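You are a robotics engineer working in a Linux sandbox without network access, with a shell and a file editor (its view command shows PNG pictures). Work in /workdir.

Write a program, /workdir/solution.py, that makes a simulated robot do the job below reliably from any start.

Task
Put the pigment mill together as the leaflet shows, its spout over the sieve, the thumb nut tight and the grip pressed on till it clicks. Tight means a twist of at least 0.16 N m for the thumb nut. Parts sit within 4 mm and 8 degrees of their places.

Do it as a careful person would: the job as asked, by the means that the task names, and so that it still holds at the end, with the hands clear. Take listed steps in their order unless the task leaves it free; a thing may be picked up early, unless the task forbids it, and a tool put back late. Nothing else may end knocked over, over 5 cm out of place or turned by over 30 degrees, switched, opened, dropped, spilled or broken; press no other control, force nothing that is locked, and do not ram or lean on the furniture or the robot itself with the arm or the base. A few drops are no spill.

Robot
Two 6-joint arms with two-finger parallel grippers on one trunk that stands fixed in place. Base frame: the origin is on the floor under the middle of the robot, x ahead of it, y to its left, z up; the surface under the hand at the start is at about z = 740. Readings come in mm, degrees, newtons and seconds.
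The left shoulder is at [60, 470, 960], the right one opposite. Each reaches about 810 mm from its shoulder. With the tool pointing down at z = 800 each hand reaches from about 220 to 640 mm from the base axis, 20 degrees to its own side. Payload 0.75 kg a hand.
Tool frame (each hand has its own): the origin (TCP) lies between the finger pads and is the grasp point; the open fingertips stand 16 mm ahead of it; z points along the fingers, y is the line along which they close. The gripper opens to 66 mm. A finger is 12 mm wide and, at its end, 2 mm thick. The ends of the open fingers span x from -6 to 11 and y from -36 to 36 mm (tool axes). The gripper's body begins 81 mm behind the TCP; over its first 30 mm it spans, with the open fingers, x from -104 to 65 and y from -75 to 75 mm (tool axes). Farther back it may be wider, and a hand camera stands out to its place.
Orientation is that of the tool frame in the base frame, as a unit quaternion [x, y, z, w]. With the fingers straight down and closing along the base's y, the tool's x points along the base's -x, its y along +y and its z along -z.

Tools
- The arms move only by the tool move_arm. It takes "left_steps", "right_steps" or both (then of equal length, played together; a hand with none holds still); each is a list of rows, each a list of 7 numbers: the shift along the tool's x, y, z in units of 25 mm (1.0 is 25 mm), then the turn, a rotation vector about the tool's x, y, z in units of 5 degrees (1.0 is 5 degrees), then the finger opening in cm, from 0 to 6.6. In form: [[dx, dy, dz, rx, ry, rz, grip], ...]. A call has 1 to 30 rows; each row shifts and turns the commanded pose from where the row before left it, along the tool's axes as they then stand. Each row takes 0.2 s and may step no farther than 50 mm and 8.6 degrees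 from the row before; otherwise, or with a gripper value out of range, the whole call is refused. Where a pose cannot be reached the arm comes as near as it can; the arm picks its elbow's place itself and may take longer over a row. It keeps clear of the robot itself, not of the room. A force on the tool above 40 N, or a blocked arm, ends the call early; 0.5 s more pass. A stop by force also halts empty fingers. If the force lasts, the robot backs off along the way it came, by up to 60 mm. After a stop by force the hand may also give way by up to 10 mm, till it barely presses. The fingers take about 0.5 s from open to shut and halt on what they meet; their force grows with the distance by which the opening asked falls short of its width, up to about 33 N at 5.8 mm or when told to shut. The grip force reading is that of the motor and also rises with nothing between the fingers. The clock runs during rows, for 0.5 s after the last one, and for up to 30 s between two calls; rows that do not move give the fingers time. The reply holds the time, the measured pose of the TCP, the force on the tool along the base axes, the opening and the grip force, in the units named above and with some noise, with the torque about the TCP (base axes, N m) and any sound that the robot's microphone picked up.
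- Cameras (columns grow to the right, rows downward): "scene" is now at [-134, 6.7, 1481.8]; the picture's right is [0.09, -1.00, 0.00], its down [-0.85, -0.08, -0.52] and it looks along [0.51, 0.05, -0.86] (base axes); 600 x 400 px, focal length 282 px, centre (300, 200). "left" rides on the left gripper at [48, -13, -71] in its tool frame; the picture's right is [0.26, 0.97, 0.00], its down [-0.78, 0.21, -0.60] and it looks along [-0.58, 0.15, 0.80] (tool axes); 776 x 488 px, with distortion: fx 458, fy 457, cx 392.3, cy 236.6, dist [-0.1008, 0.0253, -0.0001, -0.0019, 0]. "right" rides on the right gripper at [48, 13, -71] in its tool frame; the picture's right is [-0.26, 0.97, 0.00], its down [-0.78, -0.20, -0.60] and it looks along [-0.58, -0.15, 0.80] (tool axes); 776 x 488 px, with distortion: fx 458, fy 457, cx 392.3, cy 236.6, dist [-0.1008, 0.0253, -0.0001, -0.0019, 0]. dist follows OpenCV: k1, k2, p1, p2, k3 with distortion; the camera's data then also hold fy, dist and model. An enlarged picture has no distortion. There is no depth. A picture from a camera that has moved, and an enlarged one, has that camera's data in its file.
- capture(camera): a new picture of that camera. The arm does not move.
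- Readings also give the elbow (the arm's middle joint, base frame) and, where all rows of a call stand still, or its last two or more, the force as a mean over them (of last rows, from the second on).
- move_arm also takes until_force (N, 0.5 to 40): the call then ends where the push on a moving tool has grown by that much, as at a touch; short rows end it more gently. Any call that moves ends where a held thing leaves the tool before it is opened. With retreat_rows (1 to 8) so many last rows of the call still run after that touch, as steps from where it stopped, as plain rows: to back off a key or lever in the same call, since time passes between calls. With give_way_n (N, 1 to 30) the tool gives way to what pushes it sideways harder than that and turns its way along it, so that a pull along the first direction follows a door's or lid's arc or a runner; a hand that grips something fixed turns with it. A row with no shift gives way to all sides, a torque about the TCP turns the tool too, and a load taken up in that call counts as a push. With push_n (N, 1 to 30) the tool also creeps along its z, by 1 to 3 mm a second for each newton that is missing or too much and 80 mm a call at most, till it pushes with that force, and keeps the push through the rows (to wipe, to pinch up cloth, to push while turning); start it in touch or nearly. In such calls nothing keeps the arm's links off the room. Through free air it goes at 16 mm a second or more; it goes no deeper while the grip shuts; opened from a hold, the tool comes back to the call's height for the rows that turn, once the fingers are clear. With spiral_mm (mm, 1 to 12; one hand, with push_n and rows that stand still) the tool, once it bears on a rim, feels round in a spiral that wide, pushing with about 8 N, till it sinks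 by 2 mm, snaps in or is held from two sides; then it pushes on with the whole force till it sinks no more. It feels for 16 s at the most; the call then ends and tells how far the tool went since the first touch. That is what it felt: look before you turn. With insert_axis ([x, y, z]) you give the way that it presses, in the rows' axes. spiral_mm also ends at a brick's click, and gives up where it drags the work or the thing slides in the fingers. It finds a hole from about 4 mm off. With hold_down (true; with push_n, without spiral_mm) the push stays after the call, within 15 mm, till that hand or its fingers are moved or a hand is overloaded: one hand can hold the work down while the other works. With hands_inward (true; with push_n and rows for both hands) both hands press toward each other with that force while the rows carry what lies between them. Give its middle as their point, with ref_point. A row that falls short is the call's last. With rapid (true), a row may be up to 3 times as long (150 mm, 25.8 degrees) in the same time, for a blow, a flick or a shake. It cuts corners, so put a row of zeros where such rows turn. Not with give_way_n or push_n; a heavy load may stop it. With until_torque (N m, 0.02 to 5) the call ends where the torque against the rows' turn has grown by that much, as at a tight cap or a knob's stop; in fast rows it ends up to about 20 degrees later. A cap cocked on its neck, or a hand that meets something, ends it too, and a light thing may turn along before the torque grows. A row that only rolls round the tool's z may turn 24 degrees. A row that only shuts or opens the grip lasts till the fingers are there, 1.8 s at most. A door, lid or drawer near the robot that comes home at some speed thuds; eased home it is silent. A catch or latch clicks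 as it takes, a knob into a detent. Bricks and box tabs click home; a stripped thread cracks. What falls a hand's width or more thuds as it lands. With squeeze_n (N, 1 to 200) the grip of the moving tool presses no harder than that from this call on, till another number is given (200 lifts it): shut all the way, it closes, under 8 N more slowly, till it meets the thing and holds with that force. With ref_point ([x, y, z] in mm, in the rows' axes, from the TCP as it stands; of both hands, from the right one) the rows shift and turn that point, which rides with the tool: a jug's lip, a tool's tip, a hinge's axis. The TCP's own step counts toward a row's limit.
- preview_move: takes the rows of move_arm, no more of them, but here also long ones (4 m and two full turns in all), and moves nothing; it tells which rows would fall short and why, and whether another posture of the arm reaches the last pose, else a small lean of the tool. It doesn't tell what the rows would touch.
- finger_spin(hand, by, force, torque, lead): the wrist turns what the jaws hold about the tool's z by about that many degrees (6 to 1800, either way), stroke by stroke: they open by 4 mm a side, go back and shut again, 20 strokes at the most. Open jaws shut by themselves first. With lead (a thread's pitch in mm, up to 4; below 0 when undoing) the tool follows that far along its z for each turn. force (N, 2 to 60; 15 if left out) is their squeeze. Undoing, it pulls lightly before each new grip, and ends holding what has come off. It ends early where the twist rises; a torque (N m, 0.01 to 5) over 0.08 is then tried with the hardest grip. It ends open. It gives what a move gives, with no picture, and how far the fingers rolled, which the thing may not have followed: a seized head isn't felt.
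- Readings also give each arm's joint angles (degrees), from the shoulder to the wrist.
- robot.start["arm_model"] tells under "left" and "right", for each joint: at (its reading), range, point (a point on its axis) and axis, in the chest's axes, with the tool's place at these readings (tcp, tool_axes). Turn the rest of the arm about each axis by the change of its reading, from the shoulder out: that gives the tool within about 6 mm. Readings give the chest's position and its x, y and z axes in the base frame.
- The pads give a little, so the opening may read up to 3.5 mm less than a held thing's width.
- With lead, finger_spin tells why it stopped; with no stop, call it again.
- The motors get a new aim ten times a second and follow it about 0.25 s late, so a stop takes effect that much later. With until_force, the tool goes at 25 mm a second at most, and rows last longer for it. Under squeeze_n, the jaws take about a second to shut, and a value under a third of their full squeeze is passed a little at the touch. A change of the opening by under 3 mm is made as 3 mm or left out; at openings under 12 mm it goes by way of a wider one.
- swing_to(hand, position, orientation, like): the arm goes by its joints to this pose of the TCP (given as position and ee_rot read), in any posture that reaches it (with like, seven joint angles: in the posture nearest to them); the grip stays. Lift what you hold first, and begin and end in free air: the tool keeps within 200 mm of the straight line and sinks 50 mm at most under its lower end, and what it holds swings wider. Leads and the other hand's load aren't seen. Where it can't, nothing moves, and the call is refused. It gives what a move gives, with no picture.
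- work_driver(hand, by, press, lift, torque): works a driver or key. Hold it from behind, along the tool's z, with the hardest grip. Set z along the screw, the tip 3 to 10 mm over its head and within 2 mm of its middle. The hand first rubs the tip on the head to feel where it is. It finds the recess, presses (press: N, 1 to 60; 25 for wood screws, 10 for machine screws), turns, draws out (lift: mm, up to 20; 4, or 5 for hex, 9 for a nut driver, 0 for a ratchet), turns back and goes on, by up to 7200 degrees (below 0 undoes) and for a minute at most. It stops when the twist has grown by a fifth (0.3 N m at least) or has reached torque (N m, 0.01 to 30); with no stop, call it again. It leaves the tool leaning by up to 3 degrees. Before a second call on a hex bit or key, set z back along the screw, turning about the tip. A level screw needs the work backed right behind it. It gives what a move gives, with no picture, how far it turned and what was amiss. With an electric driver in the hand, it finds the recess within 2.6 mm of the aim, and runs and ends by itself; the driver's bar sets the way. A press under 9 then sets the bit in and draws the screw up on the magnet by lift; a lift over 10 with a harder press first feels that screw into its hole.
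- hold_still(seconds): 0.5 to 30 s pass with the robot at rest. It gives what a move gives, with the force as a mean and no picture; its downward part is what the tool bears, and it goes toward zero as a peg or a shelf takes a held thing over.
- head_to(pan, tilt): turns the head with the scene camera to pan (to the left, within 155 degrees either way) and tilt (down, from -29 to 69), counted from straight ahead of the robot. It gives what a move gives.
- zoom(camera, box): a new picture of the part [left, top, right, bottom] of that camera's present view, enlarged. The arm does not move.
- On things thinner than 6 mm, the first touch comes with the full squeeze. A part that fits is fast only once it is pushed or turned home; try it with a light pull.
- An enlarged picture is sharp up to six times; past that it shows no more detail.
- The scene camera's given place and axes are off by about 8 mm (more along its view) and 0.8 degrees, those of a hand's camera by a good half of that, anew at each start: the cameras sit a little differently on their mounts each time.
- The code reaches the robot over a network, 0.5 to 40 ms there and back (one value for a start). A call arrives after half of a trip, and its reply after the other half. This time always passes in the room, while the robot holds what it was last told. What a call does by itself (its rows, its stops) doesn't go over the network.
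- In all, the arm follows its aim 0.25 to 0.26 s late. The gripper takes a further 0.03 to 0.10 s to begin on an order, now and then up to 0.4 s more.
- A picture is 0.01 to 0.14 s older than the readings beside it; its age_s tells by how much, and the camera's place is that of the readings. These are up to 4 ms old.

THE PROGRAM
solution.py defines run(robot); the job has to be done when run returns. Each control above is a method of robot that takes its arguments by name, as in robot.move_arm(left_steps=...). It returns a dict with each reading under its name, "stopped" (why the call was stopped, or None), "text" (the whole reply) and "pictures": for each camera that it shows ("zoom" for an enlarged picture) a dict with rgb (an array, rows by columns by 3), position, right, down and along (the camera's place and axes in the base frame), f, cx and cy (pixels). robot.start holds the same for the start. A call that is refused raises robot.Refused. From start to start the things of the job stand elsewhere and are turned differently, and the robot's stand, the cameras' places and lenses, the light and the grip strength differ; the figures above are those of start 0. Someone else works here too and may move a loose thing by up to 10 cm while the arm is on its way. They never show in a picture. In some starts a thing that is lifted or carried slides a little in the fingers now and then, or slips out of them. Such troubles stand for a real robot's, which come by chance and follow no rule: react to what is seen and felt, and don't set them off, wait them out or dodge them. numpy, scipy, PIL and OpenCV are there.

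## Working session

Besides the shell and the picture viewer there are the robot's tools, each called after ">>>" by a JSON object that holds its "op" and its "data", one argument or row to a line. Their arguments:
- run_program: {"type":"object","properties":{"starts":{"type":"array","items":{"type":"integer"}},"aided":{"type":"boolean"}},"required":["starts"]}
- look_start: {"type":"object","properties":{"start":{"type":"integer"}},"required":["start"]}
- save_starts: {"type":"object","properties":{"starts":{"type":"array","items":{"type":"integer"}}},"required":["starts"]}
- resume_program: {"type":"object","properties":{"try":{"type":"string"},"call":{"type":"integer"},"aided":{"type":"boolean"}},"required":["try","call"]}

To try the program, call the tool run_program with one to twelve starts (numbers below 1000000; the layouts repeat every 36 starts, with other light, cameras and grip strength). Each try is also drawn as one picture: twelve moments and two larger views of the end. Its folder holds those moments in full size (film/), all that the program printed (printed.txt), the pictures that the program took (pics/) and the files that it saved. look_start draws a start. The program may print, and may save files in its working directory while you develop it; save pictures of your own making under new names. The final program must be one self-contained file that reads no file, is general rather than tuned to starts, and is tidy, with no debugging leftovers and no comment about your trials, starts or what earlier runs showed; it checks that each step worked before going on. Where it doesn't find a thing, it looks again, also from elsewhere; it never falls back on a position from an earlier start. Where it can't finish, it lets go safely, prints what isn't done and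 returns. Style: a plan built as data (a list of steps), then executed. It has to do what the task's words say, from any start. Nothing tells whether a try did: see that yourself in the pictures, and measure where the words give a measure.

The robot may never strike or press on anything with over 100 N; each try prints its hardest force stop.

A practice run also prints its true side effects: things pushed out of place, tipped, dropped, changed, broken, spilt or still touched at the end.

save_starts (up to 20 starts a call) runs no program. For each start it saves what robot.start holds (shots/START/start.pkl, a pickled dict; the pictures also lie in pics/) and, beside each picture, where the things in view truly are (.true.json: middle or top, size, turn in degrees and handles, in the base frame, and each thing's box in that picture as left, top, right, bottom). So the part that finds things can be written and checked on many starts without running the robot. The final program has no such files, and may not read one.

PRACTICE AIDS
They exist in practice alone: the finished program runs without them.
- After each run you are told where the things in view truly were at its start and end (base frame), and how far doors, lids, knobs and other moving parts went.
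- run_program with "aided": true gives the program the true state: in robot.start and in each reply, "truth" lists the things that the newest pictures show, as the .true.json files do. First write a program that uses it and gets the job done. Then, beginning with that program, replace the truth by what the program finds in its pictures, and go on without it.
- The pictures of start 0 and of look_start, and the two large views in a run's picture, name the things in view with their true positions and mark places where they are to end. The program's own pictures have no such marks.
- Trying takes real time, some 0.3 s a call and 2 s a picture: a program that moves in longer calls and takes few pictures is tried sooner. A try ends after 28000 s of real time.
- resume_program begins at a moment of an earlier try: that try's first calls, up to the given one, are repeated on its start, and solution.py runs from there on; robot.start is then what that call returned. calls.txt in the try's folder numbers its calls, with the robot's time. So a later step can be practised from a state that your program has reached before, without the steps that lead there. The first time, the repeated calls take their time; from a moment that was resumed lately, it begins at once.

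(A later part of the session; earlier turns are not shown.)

```bash
cd /workdir && wc -l src/*.py dev/*.py && cat src/a_geometry.py src/b_vision.py
```

```text
  245 src/a_geometry.py
  213 src/b_vision.py
  200 src/c_shapes.py
  268 src/d_arm.py
  233 src/e_plan.py
   85 src/f_find.py
  262 src/g_job.py
   58 dev/base.py
    8 dev/build.py
   26 dev/dyn.py
    6 dev/dyn2.py
   10 dev/e1.py
   54 dev/hooks.py
  123 dev/lib.py
   14 dev/mont.py
   34 dev/pan_bundle.py
   77 dev/parts_bundle.py
   10 dev/show.py
   33 dev/stand_bundle.py
   15 dev/t.py
 1974 total
import itertools

import cv2
import numpy as np
from scipy.optimize import least_squares
from scipy.sparse.csgraph import dijkstra
from scipy.spatial import ConvexHull
from scipy.spatial.transform import Rotation

# ----------------------------------------------------------------------------
# Poses: 4 x 4 matrices, lengths in mm, angles in degrees
# ----------------------------------------------------------------------------

UP = np.array([0.0, 0.0, 1.0])
norm = np.linalg.norm
inv = np.linalg.inv


def unit(v):
    return np.asarray(v, float) / max(norm(v), 1e-12)


def wrap(angle, period=360.0):
    return (angle + period / 2) % period - period / 2


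def pose(p=(0, 0, 0), R=None):
    T = np.eye(4)
    T[:3, 3] = p
    if R is not None:
        T[:3, :3] = R
    return T


def shift(x=0.0, y=0.0, z=0.0):
    return pose((x, y, z))


def turn(vector):
    """Pure rotation by a rotation vector."""
    return pose(R=cv2.Rodrigues(np.radians(np.asarray(vector, float)))[0])


def rx(angle):
    return turn((angle, 0, 0))


def ry(angle):
    return turn((0, angle, 0))


def rz(angle):
    return turn((0, 0, angle))


def rotvec(R):
    return Rotation.from_matrix(R[:3, :3]).as_rotvec(degrees=True)


def apply(T, points):
    return np.asarray(points, float) @ T[:3, :3].T + T[:3, 3]


def nudge(T, step):
    """T shifted by step[:3] and turned about its own origin by step[3:], in outer axes."""
    return pose(T[:3, 3] + step[:3], turn(step[3:])[:3, :3] @ T[:3, :3])


def gap(A, B):
    """The step that nudges A into B."""
    return np.r_[B[:3, 3] - A[:3, 3], rotvec(B[:3, :3] @ A[:3, :3].T)]


def lifted(T, height):
    return shift(z=height) @ T


def heading(v):
    return np.degrees(np.arctan2(v[1], v[0]))


def angle_between(a, b):
    return np.degrees(np.arccos(np.clip(unit(a) @ unit(b), -1, 1)))


def lean(T):
    return angle_between(T[:3, 2], UP)


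def turn_onto(a, b):
    """The smallest rotation that takes direction a to direction b."""
    return turn(unit(np.cross(a, b)) * angle_between(a, b))


def polygon(radius, sides, phase=0.0):
    a = np.radians(phase) + np.arange(sides) * 2 * np.pi / sides
    return radius * np.c_[np.cos(a), np.sin(a)]


def rectangle(x0, x1, y0, y1):
    return np.array([[x0, y0], [x1, y0], [x1, y1], [x0, y1]], float)


def square(side):
    return rectangle(-side / 2, side / 2, -side / 2, side / 2)


def at_height(outline, z):
    return np.c_[outline, np.full(len(outline), float(z))]


def half_spaces(points):
    planes = ConvexHull(points).equations
    return planes[np.unique(planes.round(4) + 0.0, axis=0, return_index=True)[1]]


class Shape:
    """A rigid thing: its visible edges and the convex pieces (less a hollow) that make it up."""

    SPACING = 0.6

    def __init__(self):
        self.points = np.zeros((0, 3))
        self.tangents = np.zeros((0, 3))
        self.weights = np.zeros(0)
        self.cones = []
        self.solids = []
        self.corners = np.zeros((0, 3))

    def _add(self, points, tangents, weight):
        self.points = np.vstack([self.points, points])
        self.tangents = np.vstack([self.tangents, tangents])
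        self.weights = np.r_[self.weights, np.full(len(points), float(weight))]
        return self

    def line(self, a, b, weight=1.0):
        a, b = np.array(a, float), np.array(b, float)
        n = max(1, round(norm(b - a) / self.SPACING))
        t = (np.arange(n)[:, None] + 0.5) / n
        return self._add(a + t * (b - a), np.tile(unit(b - a), (n, 1)), weight)

    def loop(self, corners, weight=1.0):
        for a, b in zip(corners, np.roll(corners, -1, axis=0)):
            self.line(a, b, weight)
        return self

    def circle(self, radius, z, centre=(0, 0), weight=1.0):
        ring = polygon(1.0, max(12, round(2 * np.pi * radius / self.SPACING)))
        return self._add(at_height(ring * radius + centre, z), at_height(ring[:, ::-1] * (-1, 1), 0), weight)

    def solid(self, corners, hollow=None):
        corners = np.asarray(corners, float)
        middle = (corners.min(0) + corners.max(0)) / 2
        self.solids.append((half_spaces(corners), None if hollow is None else half_spaces(hollow),
                            middle, norm(corners - middle, axis=1).max()))
        self.corners = np.vstack([self.corners, corners])
        return self

    def block(self, outline, z0, z1, hollow=None):
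        return self.solid(np.vstack([at_height(outline, z0), at_height(outline, z1)]), hollow)

    def prism(self, outline, z0, z1, top=1.0, foot=1.0, sides=1.0, hollow=None):
        """An upright prism; top, foot and sides weigh its edges."""
        if top:
            self.loop(at_height(outline, z1), top)
        if foot:
            self.loop(at_height(outline, z0), foot)
        for corner in outline if sides else ():
            self.line((*corner, z0), (*corner, z1), sides)
        return self.block(outline, z0, z1, hollow)

    def lathe(self, profile, rims, centre=(0, 0), hollow=None, weight=1.0):
        """A turned piece from (radius, z) pairs going up; rims weighs the circle at each pair."""
        for (radius, z), rim in zip(profile, rims):
            if rim:
                self.circle(radius, z, centre, rim)
        for (r0, z0), (r1, z1) in zip(profile, profile[1:]):
            if z1 > z0:
                if weight:
                    self.cones.append((np.array(centre, float), r0, z0, r1, z1, weight))
                self.solid(np.vstack([at_height(polygon(r0, 20) + centre, z0),
                                      at_height(polygon(r1, 20) + centre, z1)]), hollow)
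        return self

    def edges(self, eye):
        """Edge points, tangents and weights for an eye given in the shape's own frame."""
        points, tangents, weights = [self.points], [self.tangents], [self.weights]
        for centre, r0, z0, r1, z1, weight in self.cones:
            out = eye[:2] - centre
            cosine = (r0 + (r1 - r0) / (z1 - z0) * (eye[2] - z0)) / max(norm(out), 1e-6)
            if abs(cosine) >= 1:
                continue
            n = max(1, round((z1 - z0) / self.SPACING))
            t = (np.arange(n)[:, None] + 0.5) / n
            for side in (-1, 1):
                a = np.arctan2(out[1], out[0]) + side * np.arccos(cosine)
                d = np.array([np.cos(a), np.sin(a)])
                low, high = np.r_[centre + r0 * d, z0], np.r_[centre + r1 * d, z1]
                points.append(low + t * (high - low))
                tangents.append(np.tile(unit(high - low), (n, 1)))
                weights.append(np.full(n, weight))
        return np.vstack(points), np.vstack(tangents), np.concatenate(weights)

    def hides(self, eye, points, slack=0.35):
        """Which sight lines from the eye to the points pass through the shape (own frame)."""
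        rays = points - eye
        length = norm(rays, axis=1)
        rays = rays / length[:, None]
        hidden = np.zeros(len(points), bool)

        def span(planes, d, grow):
            height = planes[:, :3] @ eye + planes[:, 3] - grow
            rate = d @ planes[:, :3].T
            rate[np.abs(rate) < 1e-9] = 1e-9
            t = -height / rate
            return np.where(rate < 0, t, -np.inf).max(1), np.where(rate > 0, t, np.inf).min(1)

        for planes, hollow, middle, radius in self.solids:
            along = rays @ (middle - eye)
            near = np.flatnonzero(~hidden & (norm(middle - eye) ** 2 - along ** 2 < radius ** 2))
            if len(near):
                enter, leave = span(planes, rays[near], -slack)
                enter, leave = np.maximum(enter, 0), np.minimum(leave, length[near])
                hit = leave > enter
                if hollow is not None:
                    first, last = span(hollow, rays[near], abs(slack))
                    hit &= (first > enter) | (last < leave)
                hidden[near] = hit
        return hidden

    def clearance(self, points):
        """A lower bound of each point's distance from the shape, below zero inside (own frame)."""
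        least = np.full(len(points), np.inf)
        for planes, hollow, _, _ in self.solids:
            distance = (points @ planes[:, :3].T + planes[:, 3]).max(1)
            if hollow is not None:
                distance = np.maximum(distance, -(points @ hollow[:, :3].T + hollow[:, 3]).max(1))
            least = np.minimum(least, distance)
        return least


def bore(outline, z0, z1):
    return np.vstack([at_height(outline, z0), at_height(outline, z1)])


# ----------------------------------------------------------------------------
# Seeing: shapes are fitted to the edges in pictures
# ----------------------------------------------------------------------------


class Frame:
    """A pose relative to a parent frame, with the shape that stands there."""

    def __init__(self, T, parent=None, shape=None):
        self.T, self.parent, self.shape = T.copy(), parent, shape

    @property
    def world(self):
        return self.T if self.parent is None else self.parent.world @ self.T

    def chain(self):
        return [self] + ([] if self.parent is None else self.parent.chain())


class View:
    """A picture, with the frame of the camera that took it."""

    BINS = 8

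    def __init__(self, picture, frame):
        self.frame = frame
        self.rgb = np.asarray(picture["rgb"])[..., :3]
        self.size = np.array(self.rgb.shape[1::-1])
        self.f = np.array([picture["f"], picture.get("fy", picture["f"])], float)
        self.centre = np.array([picture["cx"], picture["cy"]], float) - 0.5
        self.dist = np.array(picture["dist"], float) if picture.get("dist") is not None else np.zeros(5)
        self.log = np.log(cv2.GaussianBlur(self.rgb.astype(np.float32), (0, 0), 0.7) + 25)
        self.tones = self.log @ np.float32([[0.33, 1.3, 0.6], [0.34, -1.3, 0.6], [0.33, 0, -1.2]])
        self.maps = {}

    def pixels(self, points):
        """Pixel places of points in the world; far outside for those behind the camera."""
        p = apply(inv(self.frame.world), points)
        x, y = np.moveaxis(p[..., :2] / np.maximum(p[..., 2:], 1e-3), -1, 0)
        k1, k2, p1, p2, _ = self.dist
        r2 = np.minimum(x * x + y * y, 1.5)
        gain = 1 + k1 * r2 + k2 * r2 * r2
        return np.stack([x * gain + 2 * p1 * x * y + p2 * (r2 + 2 * x * x),
                         y * gain + p1 * (r2 + 2 * y * y) + 2 * p2 * x * y], -1) * self.f + self.centre

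    def ray(self, pixel):
        camera = np.array([[self.f[0], 0, self.centre[0]], [0, self.f[1], self.centre[1]], [0, 0, 1]])
        xy = cv2.undistortPoints(np.array(pixel, float).reshape(1, 1, 2), camera, self.dist).ravel()
        return unit(self.frame.world[:3, :3] @ np.r_[xy, 1])

    def inside(self, pixels, border=3):
        return ((pixels > border) & (pixels < self.size - 1 - border)).all(-1)

    def sample(self, image, pixels):
        flat = np.float32(pixels).reshape(len(pixels), -1, 2)
        values = cv2.remap(image, flat, None, cv2.INTER_LINEAR, borderMode=cv2.BORDER_REPLICATE)
        return values.reshape(pixels.shape[:-1] + image.shape[2:])

    def edge_maps(self, step):
        """Edge strength (0 to 1) in each direction, at one value for every step pixels."""
        if step not in self.maps:
            tones = cv2.GaussianBlur(self.tones, (0, 0), 0.6 if step <= 2 else 1.0)
            gx, gy = (cv2.Sobel(tones, cv2.CV_32F, *d, ksize=3) / 8 for d in ((1, 0), (0, 1)))
            xx, yy, xy = (gx * gx).sum(2), (gy * gy).sum(2), (gx * gy).sum(2)
            floor = (0.022 if step <= 2 else 0.017) ** 2
            maps = []
            for a in np.arange(self.BINS) * np.pi / self.BINS:
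                across = xx * np.cos(a) ** 2 + yy * np.sin(a) ** 2 + xy * np.sin(2 * a)
                strength = np.float32(np.maximum(4 * across - 3 * (xx + yy), 0) / (xx + yy + floor))
                if step > 2:
                    strength = cv2.dilate(strength, np.ones((3, 3), np.uint8) if step <= 4 else np.ones((5, 5), np.uint8))
                strength = cv2.GaussianBlur(strength, (0, 0), 0.4 * step)
                maps.append(np.ascontiguousarray(strength[::step, ::step]))
            self.maps[step] = maps
        return self.maps[step]


def visible_from(eye, points, things, own=None):
    """Which points no thing hides; things other than own may ask for a margin."""
    clear = np.ones(len(points), bool)
    for thing in things:
        back = inv(thing.world)
        slack = 0.35 if thing is own else getattr(thing.shape, "slack", 0.35)
        clear[clear] = ~thing.shape.hides(apply(back, eye), apply(back, points[clear]), slack)
    return clear


def outline(view, body, others=(), spacing=5.0, most=400, border=3):
    """The body's visible edge samples: own points, pixels, normals in the picture, weights."""
    T = body.world
    own, tangents, weights = body.shape.edges(apply(inv(T), view.frame.world[:3, 3]))
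    points = apply(T, own)
    pixels = view.pixels(points)
    run = view.pixels(points + tangents @ T[:3, :3].T * Shape.SPACING) - pixels
    length = norm(run, axis=1) * view.inside(pixels, border)
    walked = np.floor(np.cumsum(length) / max(spacing, length.sum() / (1.5 * most)))
    keep = np.flatnonzero(np.diff(walked, prepend=0) > 0)
    keep = keep[visible_from(view.frame.world[:3, 3], points[keep], [body] + [o for o in others if o is not body], body)]
    return own[keep], pixels[keep], run[keep][:, ::-1] * (1, -1) / length[keep, None], weights[keep]


def edge_peaks(view, pixels, normals, reach):
    """Along each normal: the offsets and the strengths (0 to 1) of the edges found."""
    offsets = np.arange(-reach - 2, reach + 2.1, 0.5)
    sideways = normals[:, ::-1] * (1, -1)
    grid = (pixels[:, None, None] + normals[:, None, None] * offsets[:, None, None]
            + sideways[:, None, None] * np.array([-2.0, -0.7, 0.7, 2.0])[:, None])
    tones = view.sample(view.tones, grid)
    profile = tones.mean(2)
    slope = norm(profile[:, 3:] - profile[:, :-3], axis=2) / 1.5
    skew = norm(tones[:, :, 3] - tones[:, :, 0], axis=2)[:, 2:-3] / 4
    left, middle, right = slope[:, :-2], slope[:, 1:-1], slope[:, 2:]
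    peak = (middle > left) & (middle >= right)
    between = 0.25 * (left - right) / np.minimum(left - 2 * middle + right, -1e-9)
    strength = peak * middle ** 2 / (middle ** 2 + 0.022 ** 2 + 5 * skew ** 2)
    best = np.argsort(-strength, axis=1)[:, :max(2, min(6, int(reach)))]
    places = offsets[2:-3] + 0.25 + np.clip(between, -0.25, 0.25)
    return np.take_along_axis(places, best, 1), np.take_along_axis(strength, best, 1)


def fit(pairs, spreads, things=(), reaches=(8, 4, 2), spacing=5.0, most=400):
    """Adjusts frames so that each (view, body) pair's edges match the picture.

    spreads tells for each frame how far it may be off: (mm, degrees), or six values.
    Returns each pair's share of matched edges and its count of samples."""
    loose, expected, size = list(spreads), [frame.T for frame in spreads], 6 * len(spreads)
    stiffness = np.concatenate([np.repeat(s, 6 // len(s)) for s in spreads.values()] + [[]]) ** -2.0
    scores = []
    for reach in reaches:
        terms = []
        for view, body in pairs:
            own, pixels, normals, weights = outline(view, body, things, spacing, most)
            if len(own) < 4:
                terms.append(None)
                continue
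            points = apply(body.world, own)
            slope = np.stack([((view.pixels(points + 0.01 * d) - pixels) * normals).sum(1) for d in np.eye(3)], 1) * 100
            J = np.zeros((len(own), size))
            for i, frame in enumerate(loose):
                sign = (frame in body.chain()) - (frame in view.frame.chain())
                axes = np.eye(3) if frame.parent is None else frame.parent.world[:3, :3]
                lever = np.radians(np.cross(points - frame.world[:3, 3], slope))
                J[:, 6 * i:6 * i + 6] = sign * np.c_[slope @ axes, lever @ axes]
            terms.append((J, weights, *edge_peaks(view, pixels, normals, reach)))
        drift = np.concatenate([gap(T, frame.T) for T, frame in zip(expected, loose)] + [[]])
        step = np.zeros(size)
        for width in np.geomspace(0.6 * reach, max(0.2 * reach, 0.55), 7):
            H, g, scores = np.diag(stiffness), -stiffness * drift, []
            for term in terms:
                if term is None:
                    scores.append((0.0, 0))
                    continue
                J, weights, places, strength = term
                miss = places - (J @ step)[:, None]
                pull = strength ** 2 * np.exp(-0.5 * (miss / width) ** 2)
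                trust = weights[:, None] * pull / (pull.sum(1, keepdims=True) + 0.15) / (1.0 + width ** 2)
                H = H + J.T @ (J * trust.sum(1)[:, None])
                g = g + J.T @ (trust * places).sum(1)
                match = (strength * np.exp(-0.5 * (miss / 1.0) ** 2)).max(1)
                scores.append((float(match @ weights / weights.sum()), len(J)))
            step = np.linalg.solve(H, g)
        for i, frame in enumerate(loose):
            frame.T = nudge(frame.T, step[6 * i:6 * i + 6])
    return scores


def slide(view, pixels, normals, weights, reach, step):
    """Slides an outline over the picture: the edge scores for all shifts within reach pixels."""
    maps, n = view.edge_maps(step), int(np.ceil(reach / step))
    height, width = maps[0].shape
    total = np.zeros((2 * n + 1, 2 * n + 1), np.float32)
    bins = np.round(np.arctan2(normals[:, 1], normals[:, 0]) / np.pi * View.BINS).astype(int) % View.BINS
    for (x, y), b, w in zip((np.round(pixels / step).astype(int) - n).tolist(), bins.tolist(), weights.tolist()):
        x0, y0, x1, y1 = max(x, 0), max(y, 0), min(x + 2 * n + 1, width), min(y + 2 * n + 1, height)
        if x1 > x0 and y1 > y0:
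            total[y0 - y:y1 - y, x0 - x:x1 - x] += w * maps[b][y0:y1, x0:x1]
    return total / max(weights.sum(), 1e-6)


def best_shifts(scores, step, count):
    """The highest local peaks of slide's result, as (score, shift in pixels)."""
    rows, columns = np.nonzero(scores >= cv2.dilate(scores, np.ones((5, 5), np.uint8)))
    order = np.argsort(-scores[rows, columns])[:count]
    return [(float(scores[rows[i], columns[i]]), (np.array([columns[i], rows[i]]) - len(scores) // 2) * step)
            for i in order]


def matches(view, body, things, reach, step=4, count=1):
    """Where a body's outline fits best within reach pixels: (score, its middle pixel, shift) for each place."""
    _, pixels, normals, weights = outline(view, body, things, most=250, border=-reach / 2)
    if len(pixels) < 12:
        return []
    scores = slide(view, pixels, normals, weights, reach, step)
    return [(score, pixels.mean(0), offset) for score, offset in best_shifts(scores, step, count)]


def swing_camera(view, frame, middle, offset):
    """Turns a frame about the camera so that what was expected at a pixel lies at its offset place."""
    eye = pose(view.frame.world[:3, 3])
    frame.T = eye @ turn_onto(view.ray(middle + offset), view.ray(middle)) @ inv(eye) @ frame.T


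def level_point(view, pixel, height):
    """The point at this height that a pixel shows."""
    eye, ray = view.frame.world[:3, 3], view.ray(pixel)
    return eye + ray * (height - eye[2]) / min(ray[2], -0.05)


def camera_pose(picture):
    R = np.c_[picture["right"], picture["down"], picture["along"]]
    return pose(picture["position"], Rotation.from_matrix(R).as_matrix())
```

```bash
cd /workdir && cat src/c_shapes.py src/d_arm.py
```

```text
# ----------------------------------------------------------------------------
# The mill, its surroundings and the gripper. The stand's frame has its origin
# on the spindle at the board's top, and x toward the ring.
# ----------------------------------------------------------------------------

TABLE_HEIGHT = 740.0
BOARD_THICKNESS = 12.0
BOARD = rectangle(-365, 435, -180, 120)
RING = (88.3, 0.0)
PIN = (-78.7, 0.0)
SPINDLE_TOP = 167.0
PIN_TOP = 36.0
WIDE_OPEN = 66.0


def box(x0, x1, y0, y1, z0, z1):
    return bore(rectangle(x0, x1, y0, y1), z0, z1)


def stand_shape():
    s = Shape().prism(rectangle(-54.6, 134.7, -54.5, 54.5), 0, 10.4, top=0.4, foot=0.4, sides=0)
    s.lathe([(31.1, 11.8), (31.1, 17.2)], [1, 1], RING, bore(polygon(26.05, 20) + RING, 0, 30))
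    s.circle(26.05, 17.2, RING).circle(26.05, 11.8, RING)
    s.lathe([(34, 11.8), (19.25, 23), (19.25, 65.8), (32, 65.8), (32, 69.8)], [0.5, 1, 0, 1, 1])
    s.prism(square(16), 69.8, 97).loop(at_height(square(12), 100), 0.5)
    s.solid(np.vstack([at_height(square(16), 97), at_height(square(12), 100)]))
    return s.lathe([(3.68, 100), (3.68, 164.5), (2.7, SPINDLE_TOP)], [0, 0, 1], weight=2)


def bracket_shape():
    s = Shape()
    for (x, dx), dy in itertools.product(((-56.3, -1), (136.6, 1)), (-1, 1)):
        angle = (x, 56.25 * dy) + np.array([(10.1, 10.1), (-25, 10.1), (-25, 0), (0, 0), (0, -25), (10.1, -25)]) * (dx, dy)
        s.loop(at_height(angle, 6)).loop(at_height(angle, 0), 0.5)
        s.block(angle[[0, 1, 2, 3]], 0, 6).block(angle[[0, 3, 4, 5]], 0, 6)
    return s


def board_shape():
    return Shape().prism(BOARD, -BOARD_THICKNESS, 0, foot=0.5, sides=0)


def keep_out_shape():
    """Room left to the leaflet behind the board and to the clutter beside it."""
    s = Shape().solid(np.vstack([at_height(rectangle(-220, 300, 200, 420), -12), at_height(rectangle(-220, 300, 255, 420), 265)]))
    return s.solid(np.vstack([at_height(rectangle(-900, -435, -190, 200), -12), at_height(rectangle(-900, -490, -130, 140), 130)]))


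def cup_shape():
    s = Shape().lathe([(25.35, 0), (25.35, 33.7)], [0.4, 1], hollow=bore(polygon(22.1, 20), 3.5, 60))
    return s.circle(22.1, 33.7).circle(22.1, 3.5, weight=0.2)


def sieve_shape():
    s = Shape().lathe([(20.8, 0), (20.8, 6.75), (26.1, 6.75), (26.1, 20)], [1, 0, 1, 1], hollow=bore(polygon(22.6, 20), 9.2, 60))
    return s.circle(22.6, 20).circle(22.6, 9.2, weight=0.7)


PAN_CORNERS = np.linspace(14, 346, 19)


def pan_shape():
    s = Shape()
    arc = np.c_[np.cos(np.radians(PAN_CORNERS)), np.sin(np.radians(PAN_CORNERS))]
    for radius, z, weight in ((52.5, 22.4, 1), (49.2, 22.4, 0.6), (49.2, 4.6, 0.6), (52.3, 0, 0.8)):
        for a, b in zip(at_height(arc * radius, z), at_height(arc[1:] * radius, z)):
            s.line(a, b, weight)
    for side in (-1, 1):
        outer, inner = 14.5 * side, 11.8 * side
        for y, z in ((outer, 0), (outer, 18.75), (inner, 18.75), (inner, 4.6)):
            s.line((52, y, z), (78.2, y, z))
        s.line((78.2, outer, 0), (78.2, outer, 18.75)).line((78.2, inner, 4.6), (78.2, inner, 18.75))
    s.line((78.2, -14.5, 0), (78.2, 14.5, 0)).line((78.2, -11.8, 4.6), (78.2, 11.8, 4.6))
    s.solid(box(50, 78.2, -14.5, 14.5, 0, 18.75), box(0, 99, -11.8, 11.8, 4.6, 60))
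    s.block(arc * 52.5, 0, 22.4, bore(arc * 49.2, 4.6, 60))
    return s.loop(at_height(square(16.9), 4.6), 1.5)


def bed_stone_shape():
    return Shape().lathe([(29.1, 0), (29.1, 30.8)], [1, 1]).loop(at_height(square(17.05), 30.8), 1.5)


def runner_shape():
    s = Shape().lathe([(29.05, 0), (29.05, 23.8)], [1, 1])
    return s.prism(square(23.9), 23.8, 33.6, sides=0.5).loop(at_height(square(9.4), 33.6))


def crank_shape():
    s = Shape().prism(square(37.9), 0, 11.8, hollow=bore(square(25.9), -9, 30))
    s.loop(at_height(square(25.9), 11.8)).loop(at_height(square(25.9), 0))
    s.prism(rectangle(-88.5, -18.95, -8.8, 8.8), 0, 11.5)
    s.solid(box(18.95, 26, -8.8, 8.8, 0, 11.5))
    s.lathe([(16, 0), (16, 13.75), (10, 18)], [1, 0.4, 0], (39.3, 0))
    return s.lathe([(3.9, 11.5), (3.9, 32.8), (1.9, PIN_TOP)], [0, 0, 1], PIN, weight=1.5)


def collar_shape():
    return Shape().lathe([(17.15, 0), (17.15, 13.8)], [1, 1]).circle(4.23, 13.8)


def nut_shape():
    s = Shape().prism(polygon(16.35, 12), 4, 16.3, sides=0.3).circle(4.04, 16.3)
    return s.lathe([(10, 0), (10, 4)], [0, 0], weight=0)


def grip_shape():
    return Shape().lathe([(11.1, 0), (11.1, 24), (13.5, 32.7), (13.5, 44.6), (7.8, 50.6)], [1, 0, 0, 0.3, 0.6])


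BLADE_TIP = at_height(rectangle(-2.8, 7.1, 0, 1.75), 16)
BLADE_ROOT = at_height(rectangle(-21.2, 17.1, 5.1, 24.5), -35)
FINGER_ROOT = (-28, 23, 5, 30, -70, -30)


def finger_shape(side):
    """The finger on this side of the tool's y, measured from its pad."""
    tip, root = BLADE_TIP * (1, side, 1), BLADE_ROOT * (1, side, 1)
    s = Shape().line(tip[1], tip[0]).line(tip[0], root[0]).line(tip[1], tip[2]).line(tip[2], 0.2 * tip[2] + 0.8 * root[2])
    s.solid(np.vstack([tip, root])).solid(box(*FINGER_ROOT) * (1, side, 1))
    s.slack = -0.6
    return s


def hand_boxes(side):
    """The rail, the motor, the camera and the bracket opposite it, in the tool's frame."""
    return [(-26, 26, -76, 76, -100, -70), (-30, 30, -28, 28, -165, -100),
            (26, 68, 13 * side - 16, 13 * side + 16, -90, -60), (-112, -30, -30, 30, -150, -100)]


def skin(x0, x1, y0, y1, z0, z1, spacing=15):
    """Points spread over the faces of a box."""
    lines = [np.linspace(a, b, int(np.ceil((b - a) / spacing)) + 1) for a, b in ((x0, x1), (y0, y1), (z0, z1))]
    points = np.stack(np.meshgrid(*lines), -1).reshape(-1, 3)
    return points[((points == points.min(0)) | (points == points.max(0))).any(1)]


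def gripper_feelers(side, opening):
    """Points on the gripper, each with the room that it wants around it."""
    tip, root = (np.vstack([quad, (quad + np.roll(quad, 1, 0))[1::2] / 2]) for quad in (BLADE_TIP, BLADE_ROOT))
    finger = [np.c_[tip + t * (root - tip), np.full(6, 0.3 + 2.5 * t)] for t in (0, 0.12, 0.25, 0.45, 0.7, 1)]
    finger = np.vstack(finger + [np.insert(skin(*FINGER_ROOT, spacing=18), 3, 4, 1)]) + (0, opening / 2, 0, 0)
    hand = np.insert(np.vstack([skin(*b) for b in hand_boxes(side)]), 3, 8, 1)
    return np.vstack([finger, finger * (1, -1, 1, 1), hand])


def tool_turn(azimuth, tilt):
    """The tool pointing down, then tilted toward the azimuth with its camera underneath."""
    return rz(azimuth) @ ry(-tilt) @ ry(180)


class Part(Frame):
    """A part of the mill, with its place on the stand and the ways to hold it.

    seat: its foot in the stand's frame. symmetry: the turn after which it is the same, 0 if round.
    entry: how far above the seat it begins to fit closely; clear: where it is free of everything.
    holds: (point between the pads, tool azimuths, width there); pad: how far out on the fingers that point lies."""

    def __init__(self, name, shape, seat, symmetry, entry, clear, holds, pad):
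        super().__init__(np.eye(4), shape=shape)
        self.name, self.seat, self.symmetry, self.entry, self.clear = name, shift(*seat), symmetry, entry, clear
        self.height = shape.corners[:, 2].max()
        self.radius = norm(shape.corners[:, :2], axis=1).max()
        self.middle = np.array([0, 0, self.height / 2])
        self.found = self.seated = False
        grasps, kinds, widths = [], [], []
        for i, (point, azimuths, width) in enumerate(holds):
            for azimuth, tilt in itertools.product(azimuths, np.arange(-135, 136, 7.5)):
                grasps.append(shift(*point) @ tool_turn(azimuth, tilt) @ shift(-1.5, 0, -pad))
                kinds.append((i, tilt, azimuth % symmetry if symmetry else 0))
                widths.append(width)
        self.grasps, self.widths = np.array(grasps), np.array(widths)
        self.kinds = np.unique(np.round(kinds, 3), axis=0, return_inverse=True)[1].ravel()

    @property
    def centre(self):
        return apply(self.world, self.middle)


def mill_parts():
    around = np.arange(0, 360, 15)
    facets = (PAN_CORNERS[2:-1] + PAN_CORNERS[1:-2]) / 2
    rim = [(apply(rz(a), (50.2, 0, 14.5)), (a - 90, a + 90), 3.3) for a in facets]

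    def across(z, width, azimuths=around):
        return [((0, 0, z), azimuths, width)]

    parts = [
        Part("cup", cup_shape(), (*RING, 11.8), 0, 5.4, 5.4, across(22, 50.5), 4),
        Part("sieve", sieve_shape(), (*RING, 38.8), 0, 6.75, 6.75, across(15, 52), 10.5),
        Part("pan", pan_shape(), (0, 0, 69.8), 360, 30.2, SPINDLE_TOP - 69.8, rim, 9),
        Part("bed stone", bed_stone_shape(), (0, 0, 74.4), 90, 25.6, SPINDLE_TOP - 74.4, across(21, 58), 4),
        Part("runner stone", runner_shape(), (0, 0, 105.6), 90, SPINDLE_TOP - 105.6, SPINDLE_TOP - 105.6, across(15, 58), 7),
        Part("crank", crank_shape(), (0, 0, 129.4), 360, 9.8, SPINDLE_TOP - 129.4, across(8, 38, (0, 180)), 11.5),
        Part("collar", collar_shape(), (0, 0, 141.2), 0, SPINDLE_TOP - 141.2, SPINDLE_TOP - 141.2, across(9, 34), 11.5),
        Part("thumb nut", nut_shape(), (0, 0, 155), 0, SPINDLE_TOP - 155, SPINDLE_TOP - 155, across(10.5, 32), 10.5),
        Part("grip", grip_shape(), (*PIN, 141), 0, PIN_TOP - 11.6, PIN_TOP - 11.6, across(18, 22), 9),
    ]
    return {part.name: part for part in parts}


# ----------------------------------------------------------------------------
# The arms. Their joints are soft, have friction and read a little wrong, so
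# each is led past its goal, and the readings are corrected by what the camera sees.
# ----------------------------------------------------------------------------

UPPER_ARM, FOREARM, HAND, ELBOW_SET = 305.85, 300.0, 199.7, 11.227
LOWEST = np.array([-80, -90, 29, -165, 14, -168.0])
HIGHEST = np.array([110, 63, 165, 165, 119, 168.0])
PARKED = np.array([0, -42, 115, 0, 105, 0.0])


class Trouble(Exception):
    """Something did not go as planned; the step may be tried again."""


def spins(axis, angles):
    R = np.zeros(np.shape(angles) + (3, 3))
    i, j = (axis + 1) % 3, (axis + 2) % 3
    R[..., axis, axis] = 1
    R[..., i, i] = R[..., j, j] = np.cos(np.radians(angles))
    R[..., j, i] = np.sin(np.radians(angles))
    R[..., i, j] = -R[..., j, i]
    return R


def shoulder_of(side):
    return np.array([60, -470.0 * side, 960])


def forward(side, q):
    """The tool's pose, the elbow and the wrist for joint angles (any number of sets)."""
    q = np.moveaxis(np.asarray(q, float), -1, 0)
    waist = spins(2, side * q[0])
    elbow = shoulder_of(side) + (waist @ spins(1, q[1] + ELBOW_SET))[..., 2] * UPPER_ARM
    forearm = waist @ spins(1, q[1] + q[2])
    wrist = elbow + forearm[..., 2] * FOREARM
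    T = np.zeros(q[0].shape + (4, 4))
    T[..., :3, :3] = forearm @ spins(2, side * q[3]) @ spins(1, q[4]) @ spins(2, side * q[5])
    T[..., :3, 3], T[..., 3, 3] = wrist + T[..., :3, 2] * HAND, 1
    return T, elbow, wrist


def backward(side, T):
    """Joint angles for tool poses; the elbow is straight where they are out of reach."""
    x, y, z = np.moveaxis(T[..., :3, 3] - T[..., :3, 2] * HAND - shoulder_of(side), -1, 0)
    span = np.sqrt(x * x + y * y + z * z)
    waist, slope = np.degrees(np.arctan2(y, x)), np.degrees(np.arctan2(np.hypot(x, y), z))
    upper, lower = (np.degrees(np.arccos(np.clip((a * a + span * span - b * b) / (2 * a * span), -1, 1)))
                    for a, b in ((UPPER_ARM, FOREARM), (FOREARM, UPPER_ARM)))
    M = np.swapaxes(spins(2, waist) @ spins(1, slope + lower), -1, -2) @ T[..., :3, :3]
    wrist = np.degrees([side * np.arctan2(M[..., 1, 2], M[..., 0, 2]), np.arccos(np.clip(M[..., 2, 2], -1, 1)),
                        side * np.arctan2(M[..., 2, 1], -M[..., 2, 0])])
    return np.stack([side * waist, slope - upper - ELBOW_SET, upper + lower + ELBOW_SET, *wrist], -1)


def strain(q):
    """How awkward postures are: near a joint's end, stretched, or with a straight wrist."""
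    room = np.minimum(q - LOWEST, HIGHEST - q)
    cost = (np.maximum(1 - room / (15, 8, 28, 40, 16, 30), 0) ** 2) @ (2, 2, 3, 2, 2, 2)
    return np.where(room.min(-1) < 0, np.inf, cost)


def eased(count):
    """Shares of a way for so many rows, starting and ending slowly."""
    speed = np.minimum(np.minimum(np.arange(count) + 0.5, count - 0.5 - np.arange(count)), 3)
    return np.cumsum(speed) / speed.sum()


class Arm:
    FRICTION = np.array([0.2, 0.2, 0.38, 0.1, 0.1, 0.22])
    CALIBRATION_SPREAD = np.r_[[3.0] * 6, [1.5] * 3, [0.3] * 3, 8, 8, 4, 0.3, 0.3, 0.5]

    def __init__(self, link, name):
        self.link, self.name, self.side = link, name, -1 if name == "left" else 1
        self.calibration, self.sightings, self.trim = np.zeros(18), [], np.eye(4)
        self.tool = Frame(np.eye(4), shape=Shape())
        for limits in hand_boxes(self.side):
            self.tool.shape.solid(box(*limits))
        self.fingers = [Frame(np.eye(4), parent=self.tool, shape=finger_shape(side)) for side in (-1, 1)]
        self.limb = Shape().solid(box(-38, 38, -38, 38, -40, 335))
        self.held, self.opening = None, WIDE_OPEN
        self.way, self.extra = np.zeros(6), np.zeros((2, 6))
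        self.read(link.robot.start)
        self.aim = forward(self.side, self.q)[0]
        self.camera = Frame(inv(self.aim) @ camera_pose(link.robot.start["pictures"][name]), parent=self.tool)

    def read(self, reply):
        """Takes in the readings, using the tool's pose to refine the joint angles."""
        q = np.delete(reply[self.name + "_joint angles"], 2)
        told = pose(reply[self.name + "_position"], Rotation.from_quat(reply[self.name + "_ee_rot"]).as_matrix())
        poses = forward(self.side, q + 0.01 * np.eye(7, 6, -1))[0]
        weights = np.repeat([0.6, 1.0], 3)
        J = np.array([gap(poses[0], T) for T in poses[1:]]).T * 100 * weights[:, None]
        self.q = q + np.linalg.solve(J.T @ J + np.eye(6), J.T @ (gap(poses[0], told) * weights))
        self.width = reply[self.name + "_width"]
        self.tool.T = self.tool_at(self.q)
        for finger, side in zip(self.fingers, (-1, 1)):
            finger.T = shift(y=side * self.width / 2)

    def corrections(self, calibration=None):
        c = self.calibration if calibration is None else calibration
        shoulder = pose(shoulder_of(self.side))
        return nudge(shoulder, c[12:]) @ inv(shoulder), c[:6], nudge(np.eye(4), c[6:12])

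    def tool_at(self, q):
        """Where the tool truly is when the joints read q."""
        base, offsets, tip = self.corrections()
        return self.trim @ base @ forward(self.side, q + offsets)[0] @ tip

    def joints_for(self, T):
        base, offsets, tip = self.corrections()
        return backward(self.side, inv(self.trim @ base) @ T @ inv(tip)) - offsets

    def calibrate(self, seen, focus):
        """Learns from the tool's pose as seen against something at the focus."""
        self.sightings.append((self.q, seen, pose(focus)))

        def misses(calibration):
            base, offsets, tip = self.corrections(calibration)
            tools = base @ forward(self.side, np.array([s[0] for s in self.sightings]) + offsets)[0] @ tip
            gaps = [gap(mark, T @ inv(true) @ mark) for T, (_, true, mark) in zip(tools, self.sightings)]
            return np.r_[np.ravel(np.array(gaps) / np.repeat([0.5, 0.15], 3)), calibration / self.CALIBRATION_SPREAD]

        result = least_squares(misses, self.calibration, loss="soft_l1", f_scale=2, x_scale=self.CALIBRATION_SPREAD, ftol=1e-4)
        self.calibration, self.trim = result.x, np.eye(4)
        self.tool.T = self.tool_at(self.q)
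        log(self.name, 'calibration', self.calibration, 'rms', np.sqrt((result.fun[:-18].reshape(-1, 6) ** 2).mean(0)) * np.repeat([0.5, 0.15], 3))  #DEV

    def set_trim(self, seen):
        """Makes the model agree with the tool's pose as seen, for the small moves that follow."""
        self.trim = seen @ inv(self.tool_at(self.q)) @ self.trim
        self.tool.T = self.tool_at(self.q)

    def feelers(self, q, opening, load=None):
        """Points on the arm and on a load (given in the tool's frame) for each posture, with their radii."""
        q = np.atleast_2d(q)
        tools = self.tool_at(q)
        own = gripper_feelers(self.side, opening)
        if load is not None:
            own = np.vstack([own, np.insert(load, 3, 1.0, 1)])
        _, elbow, wrist = forward(self.side, q + self.calibration[:6])
        joints = (np.broadcast_to(shoulder_of(self.side), elbow.shape), elbow, wrist)
        limbs = [a + t * (b - a) for a, b in zip(joints, joints[1:]) for t in np.linspace(0.25, 1, 7)]
        points = own[:, :3] @ np.swapaxes(tools[:, :3, :3], 1, 2) + tools[:, None, :3, 3]
        return np.concatenate([points, np.stack(limbs, 1)], 1), np.r_[own[:, 3], np.full(len(limbs), 52.0)]

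    def bodies(self, q=None):
        """The arm as solid things, as it stands or at joint angles q."""
        _, elbow, wrist = forward(self.side, (self.q if q is None else q) + self.calibration[:6])
        limbs = [Frame(pose(a) @ turn_onto(UP, b - a), shape=self.limb) for a, b in ((shoulder_of(self.side), elbow), (elbow, wrist))]
        if q is None:
            return [self.tool, *self.fingers, *limbs]
        tool = Frame(self.tool_at(q), shape=self.tool.shape)
        return [tool, *(Frame(f.T, parent=tool, shape=f.shape) for f in self.fingers), *limbs]

    def lead(self, q):
        """How far the command has to run ahead for the joints to slide on at q."""
        reach = norm((forward(self.side, q)[0][:3, 3] - shoulder_of(self.side))[:2])
        load = np.array([0, 0.0012 * (reach - 100), 0, 0, 0, 0])
        extra = self.extra[0] + (self.extra[1] - self.extra[0]) * (self.way + 1) / 2
        return (self.FRICTION + load) * self.way + (0, 0.2, -0.05, 0, 0, 0) - load + extra

    def rows_to(self, target):
        """The rows that take the commanded pose to the target."""
        step = gap(self.aim, target)
        count = int(max(norm(step[:3]) / 48, norm(step[3:]) / 8.3)) + 1
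        rows, start = [], self.aim
        for i in range(1, count + 1):
            following = nudge(start, step * i / count)
            relative = inv(self.aim) @ following
            rows.append([*(relative[:3, 3] / 25).tolist(), *(rotvec(relative) / 5).tolist(), float(self.opening) / 10])
            self.aim = following
        return rows

    def follow(self, path, rest=0, learn=True, **options):
        """Runs the joints through the path, one entry a row, then rests for some rows."""
        rows, last = [], self.q
        for q in path:
            self.way = np.clip(self.way + (q - last) / 0.04, -1, 1)
            rows += self.rows_to(forward(self.side, q + self.lead(q))[0])
            last = q
        rows += [[0.0] * 6 + [float(self.opening) / 10]] * rest
        for i in range(0, len(rows), 30):
            reply = self.link.call("move_arm", **{self.name + "_steps": rows[i:i + 30]}, **options)
            if reply["stopped"]:
                self.take_stock()
                raise Trouble(f"the {self.name} arm was stopped: {reply['stopped']}")
        miss = last - self.q
        if np.abs(miss).max() > 4:
            log('fell short', miss, reply['text'][-600:])  #DEV
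            self.take_stock()
            raise Trouble(f"the {self.name} arm fell short")
        if learn and len(path):
            self.extra += 0.4 * np.clip(miss, -0.6, 0.6) * np.array([self.way == -1, self.way == 1])
        return reply

    def take_stock(self):
        """Sets the commanded pose to where the arm is."""
        self.way = np.zeros(6)
        self.aim = forward(self.side, self.q + self.lead(self.q))[0]
        try:
            self.link.call("swing_to", hand=self.name, position=self.aim[:3, 3].tolist(), like=np.insert(self.q, 2, 0).tolist(),
                           orientation=Rotation.from_matrix(self.aim[:3, :3]).as_quat().tolist())
        except self.link.robot.Refused:
            self.link.call("hold_still", seconds=0.5)

    def run(self, corners, pace=1.0, rest=2):
        """Goes through joint postures, easing into each."""
        path, last = [], self.q
        for q in corners:
            tools = self.tool_at(np.linspace(last, q, 9))
            steps = np.array([gap(a, b) for a, b in zip(tools, tools[1:])]) * 8
            rows = max(norm(steps[:, :3], axis=1).max() / 36, norm(steps[:, 3:], axis=1).max() / 7.5, np.abs(q - last).max() / 9)
            path += [last + t * (q - last) for t in eased(int(rows / pace) + 3)]
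            last = q
        self.follow(path, rest)

    def line(self, target, step=8.0, rest=1, learn=True, **options):
        """Goes straight to a tool pose, by at most step mm a row."""
        start = self.tool_at(self.q)
        way = gap(start, target)
        count = int(max(norm(way[:3]) / step, norm(way[3:]) / (0.4 * step))) + 2
        path = self.joints_for(np.array([nudge(start, way * t) for t in eased(count)]))
        if (path < LOWEST - (5, 5, 9, 5, 8, 4)).any() or (path > HIGHEST + 4).any():
            raise Trouble(f"the {self.name} arm cannot reach that")
        return self.follow(path, rest, learn, **options)

    def settle(self, target, within=0.7, tries=4, step=8.0):
        """Goes straight to a tool pose in free air and corrects what is left."""
        for _ in range(tries):
            self.line(target, step)
            miss = gap(self.tool.T, target)
            log('  settle', miss)  #DEV
            if norm(miss[:3]) < within and norm(miss[3:]) < within:
                break

    def grip(self, opening, rest=1, **options):
        self.opening = opening
        return self.follow([], rest, **options)

    def look(self, box=None):
        """A picture from the hand's camera, or an enlarged part of it."""
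        return View(self.link.picture(self.name, box), self.camera)


class Link:
    """The way to the robot; it hands each reply's readings to the arms."""

    def __init__(self, robot):
        self.robot = robot
        self.arms = [Arm(self, name) for name in ("left", "right")]
        self.clicks = 0

    def call(self, control, **arguments):
        reply = getattr(self.robot, control)(**arguments)
        if "left_position" in reply:
            for arm in self.arms:
                arm.read(reply)
        self.clicks += "click" in reply["text"].lower()
        dev_reply(control, arguments, reply)  #DEV
        return reply

    def picture(self, camera, box=None):
        if box is None:
            return self.call("capture", camera=camera)["pictures"][camera]
        return self.call("zoom", camera=camera, box=[float(v) for v in box])["pictures"]["zoom"]
```

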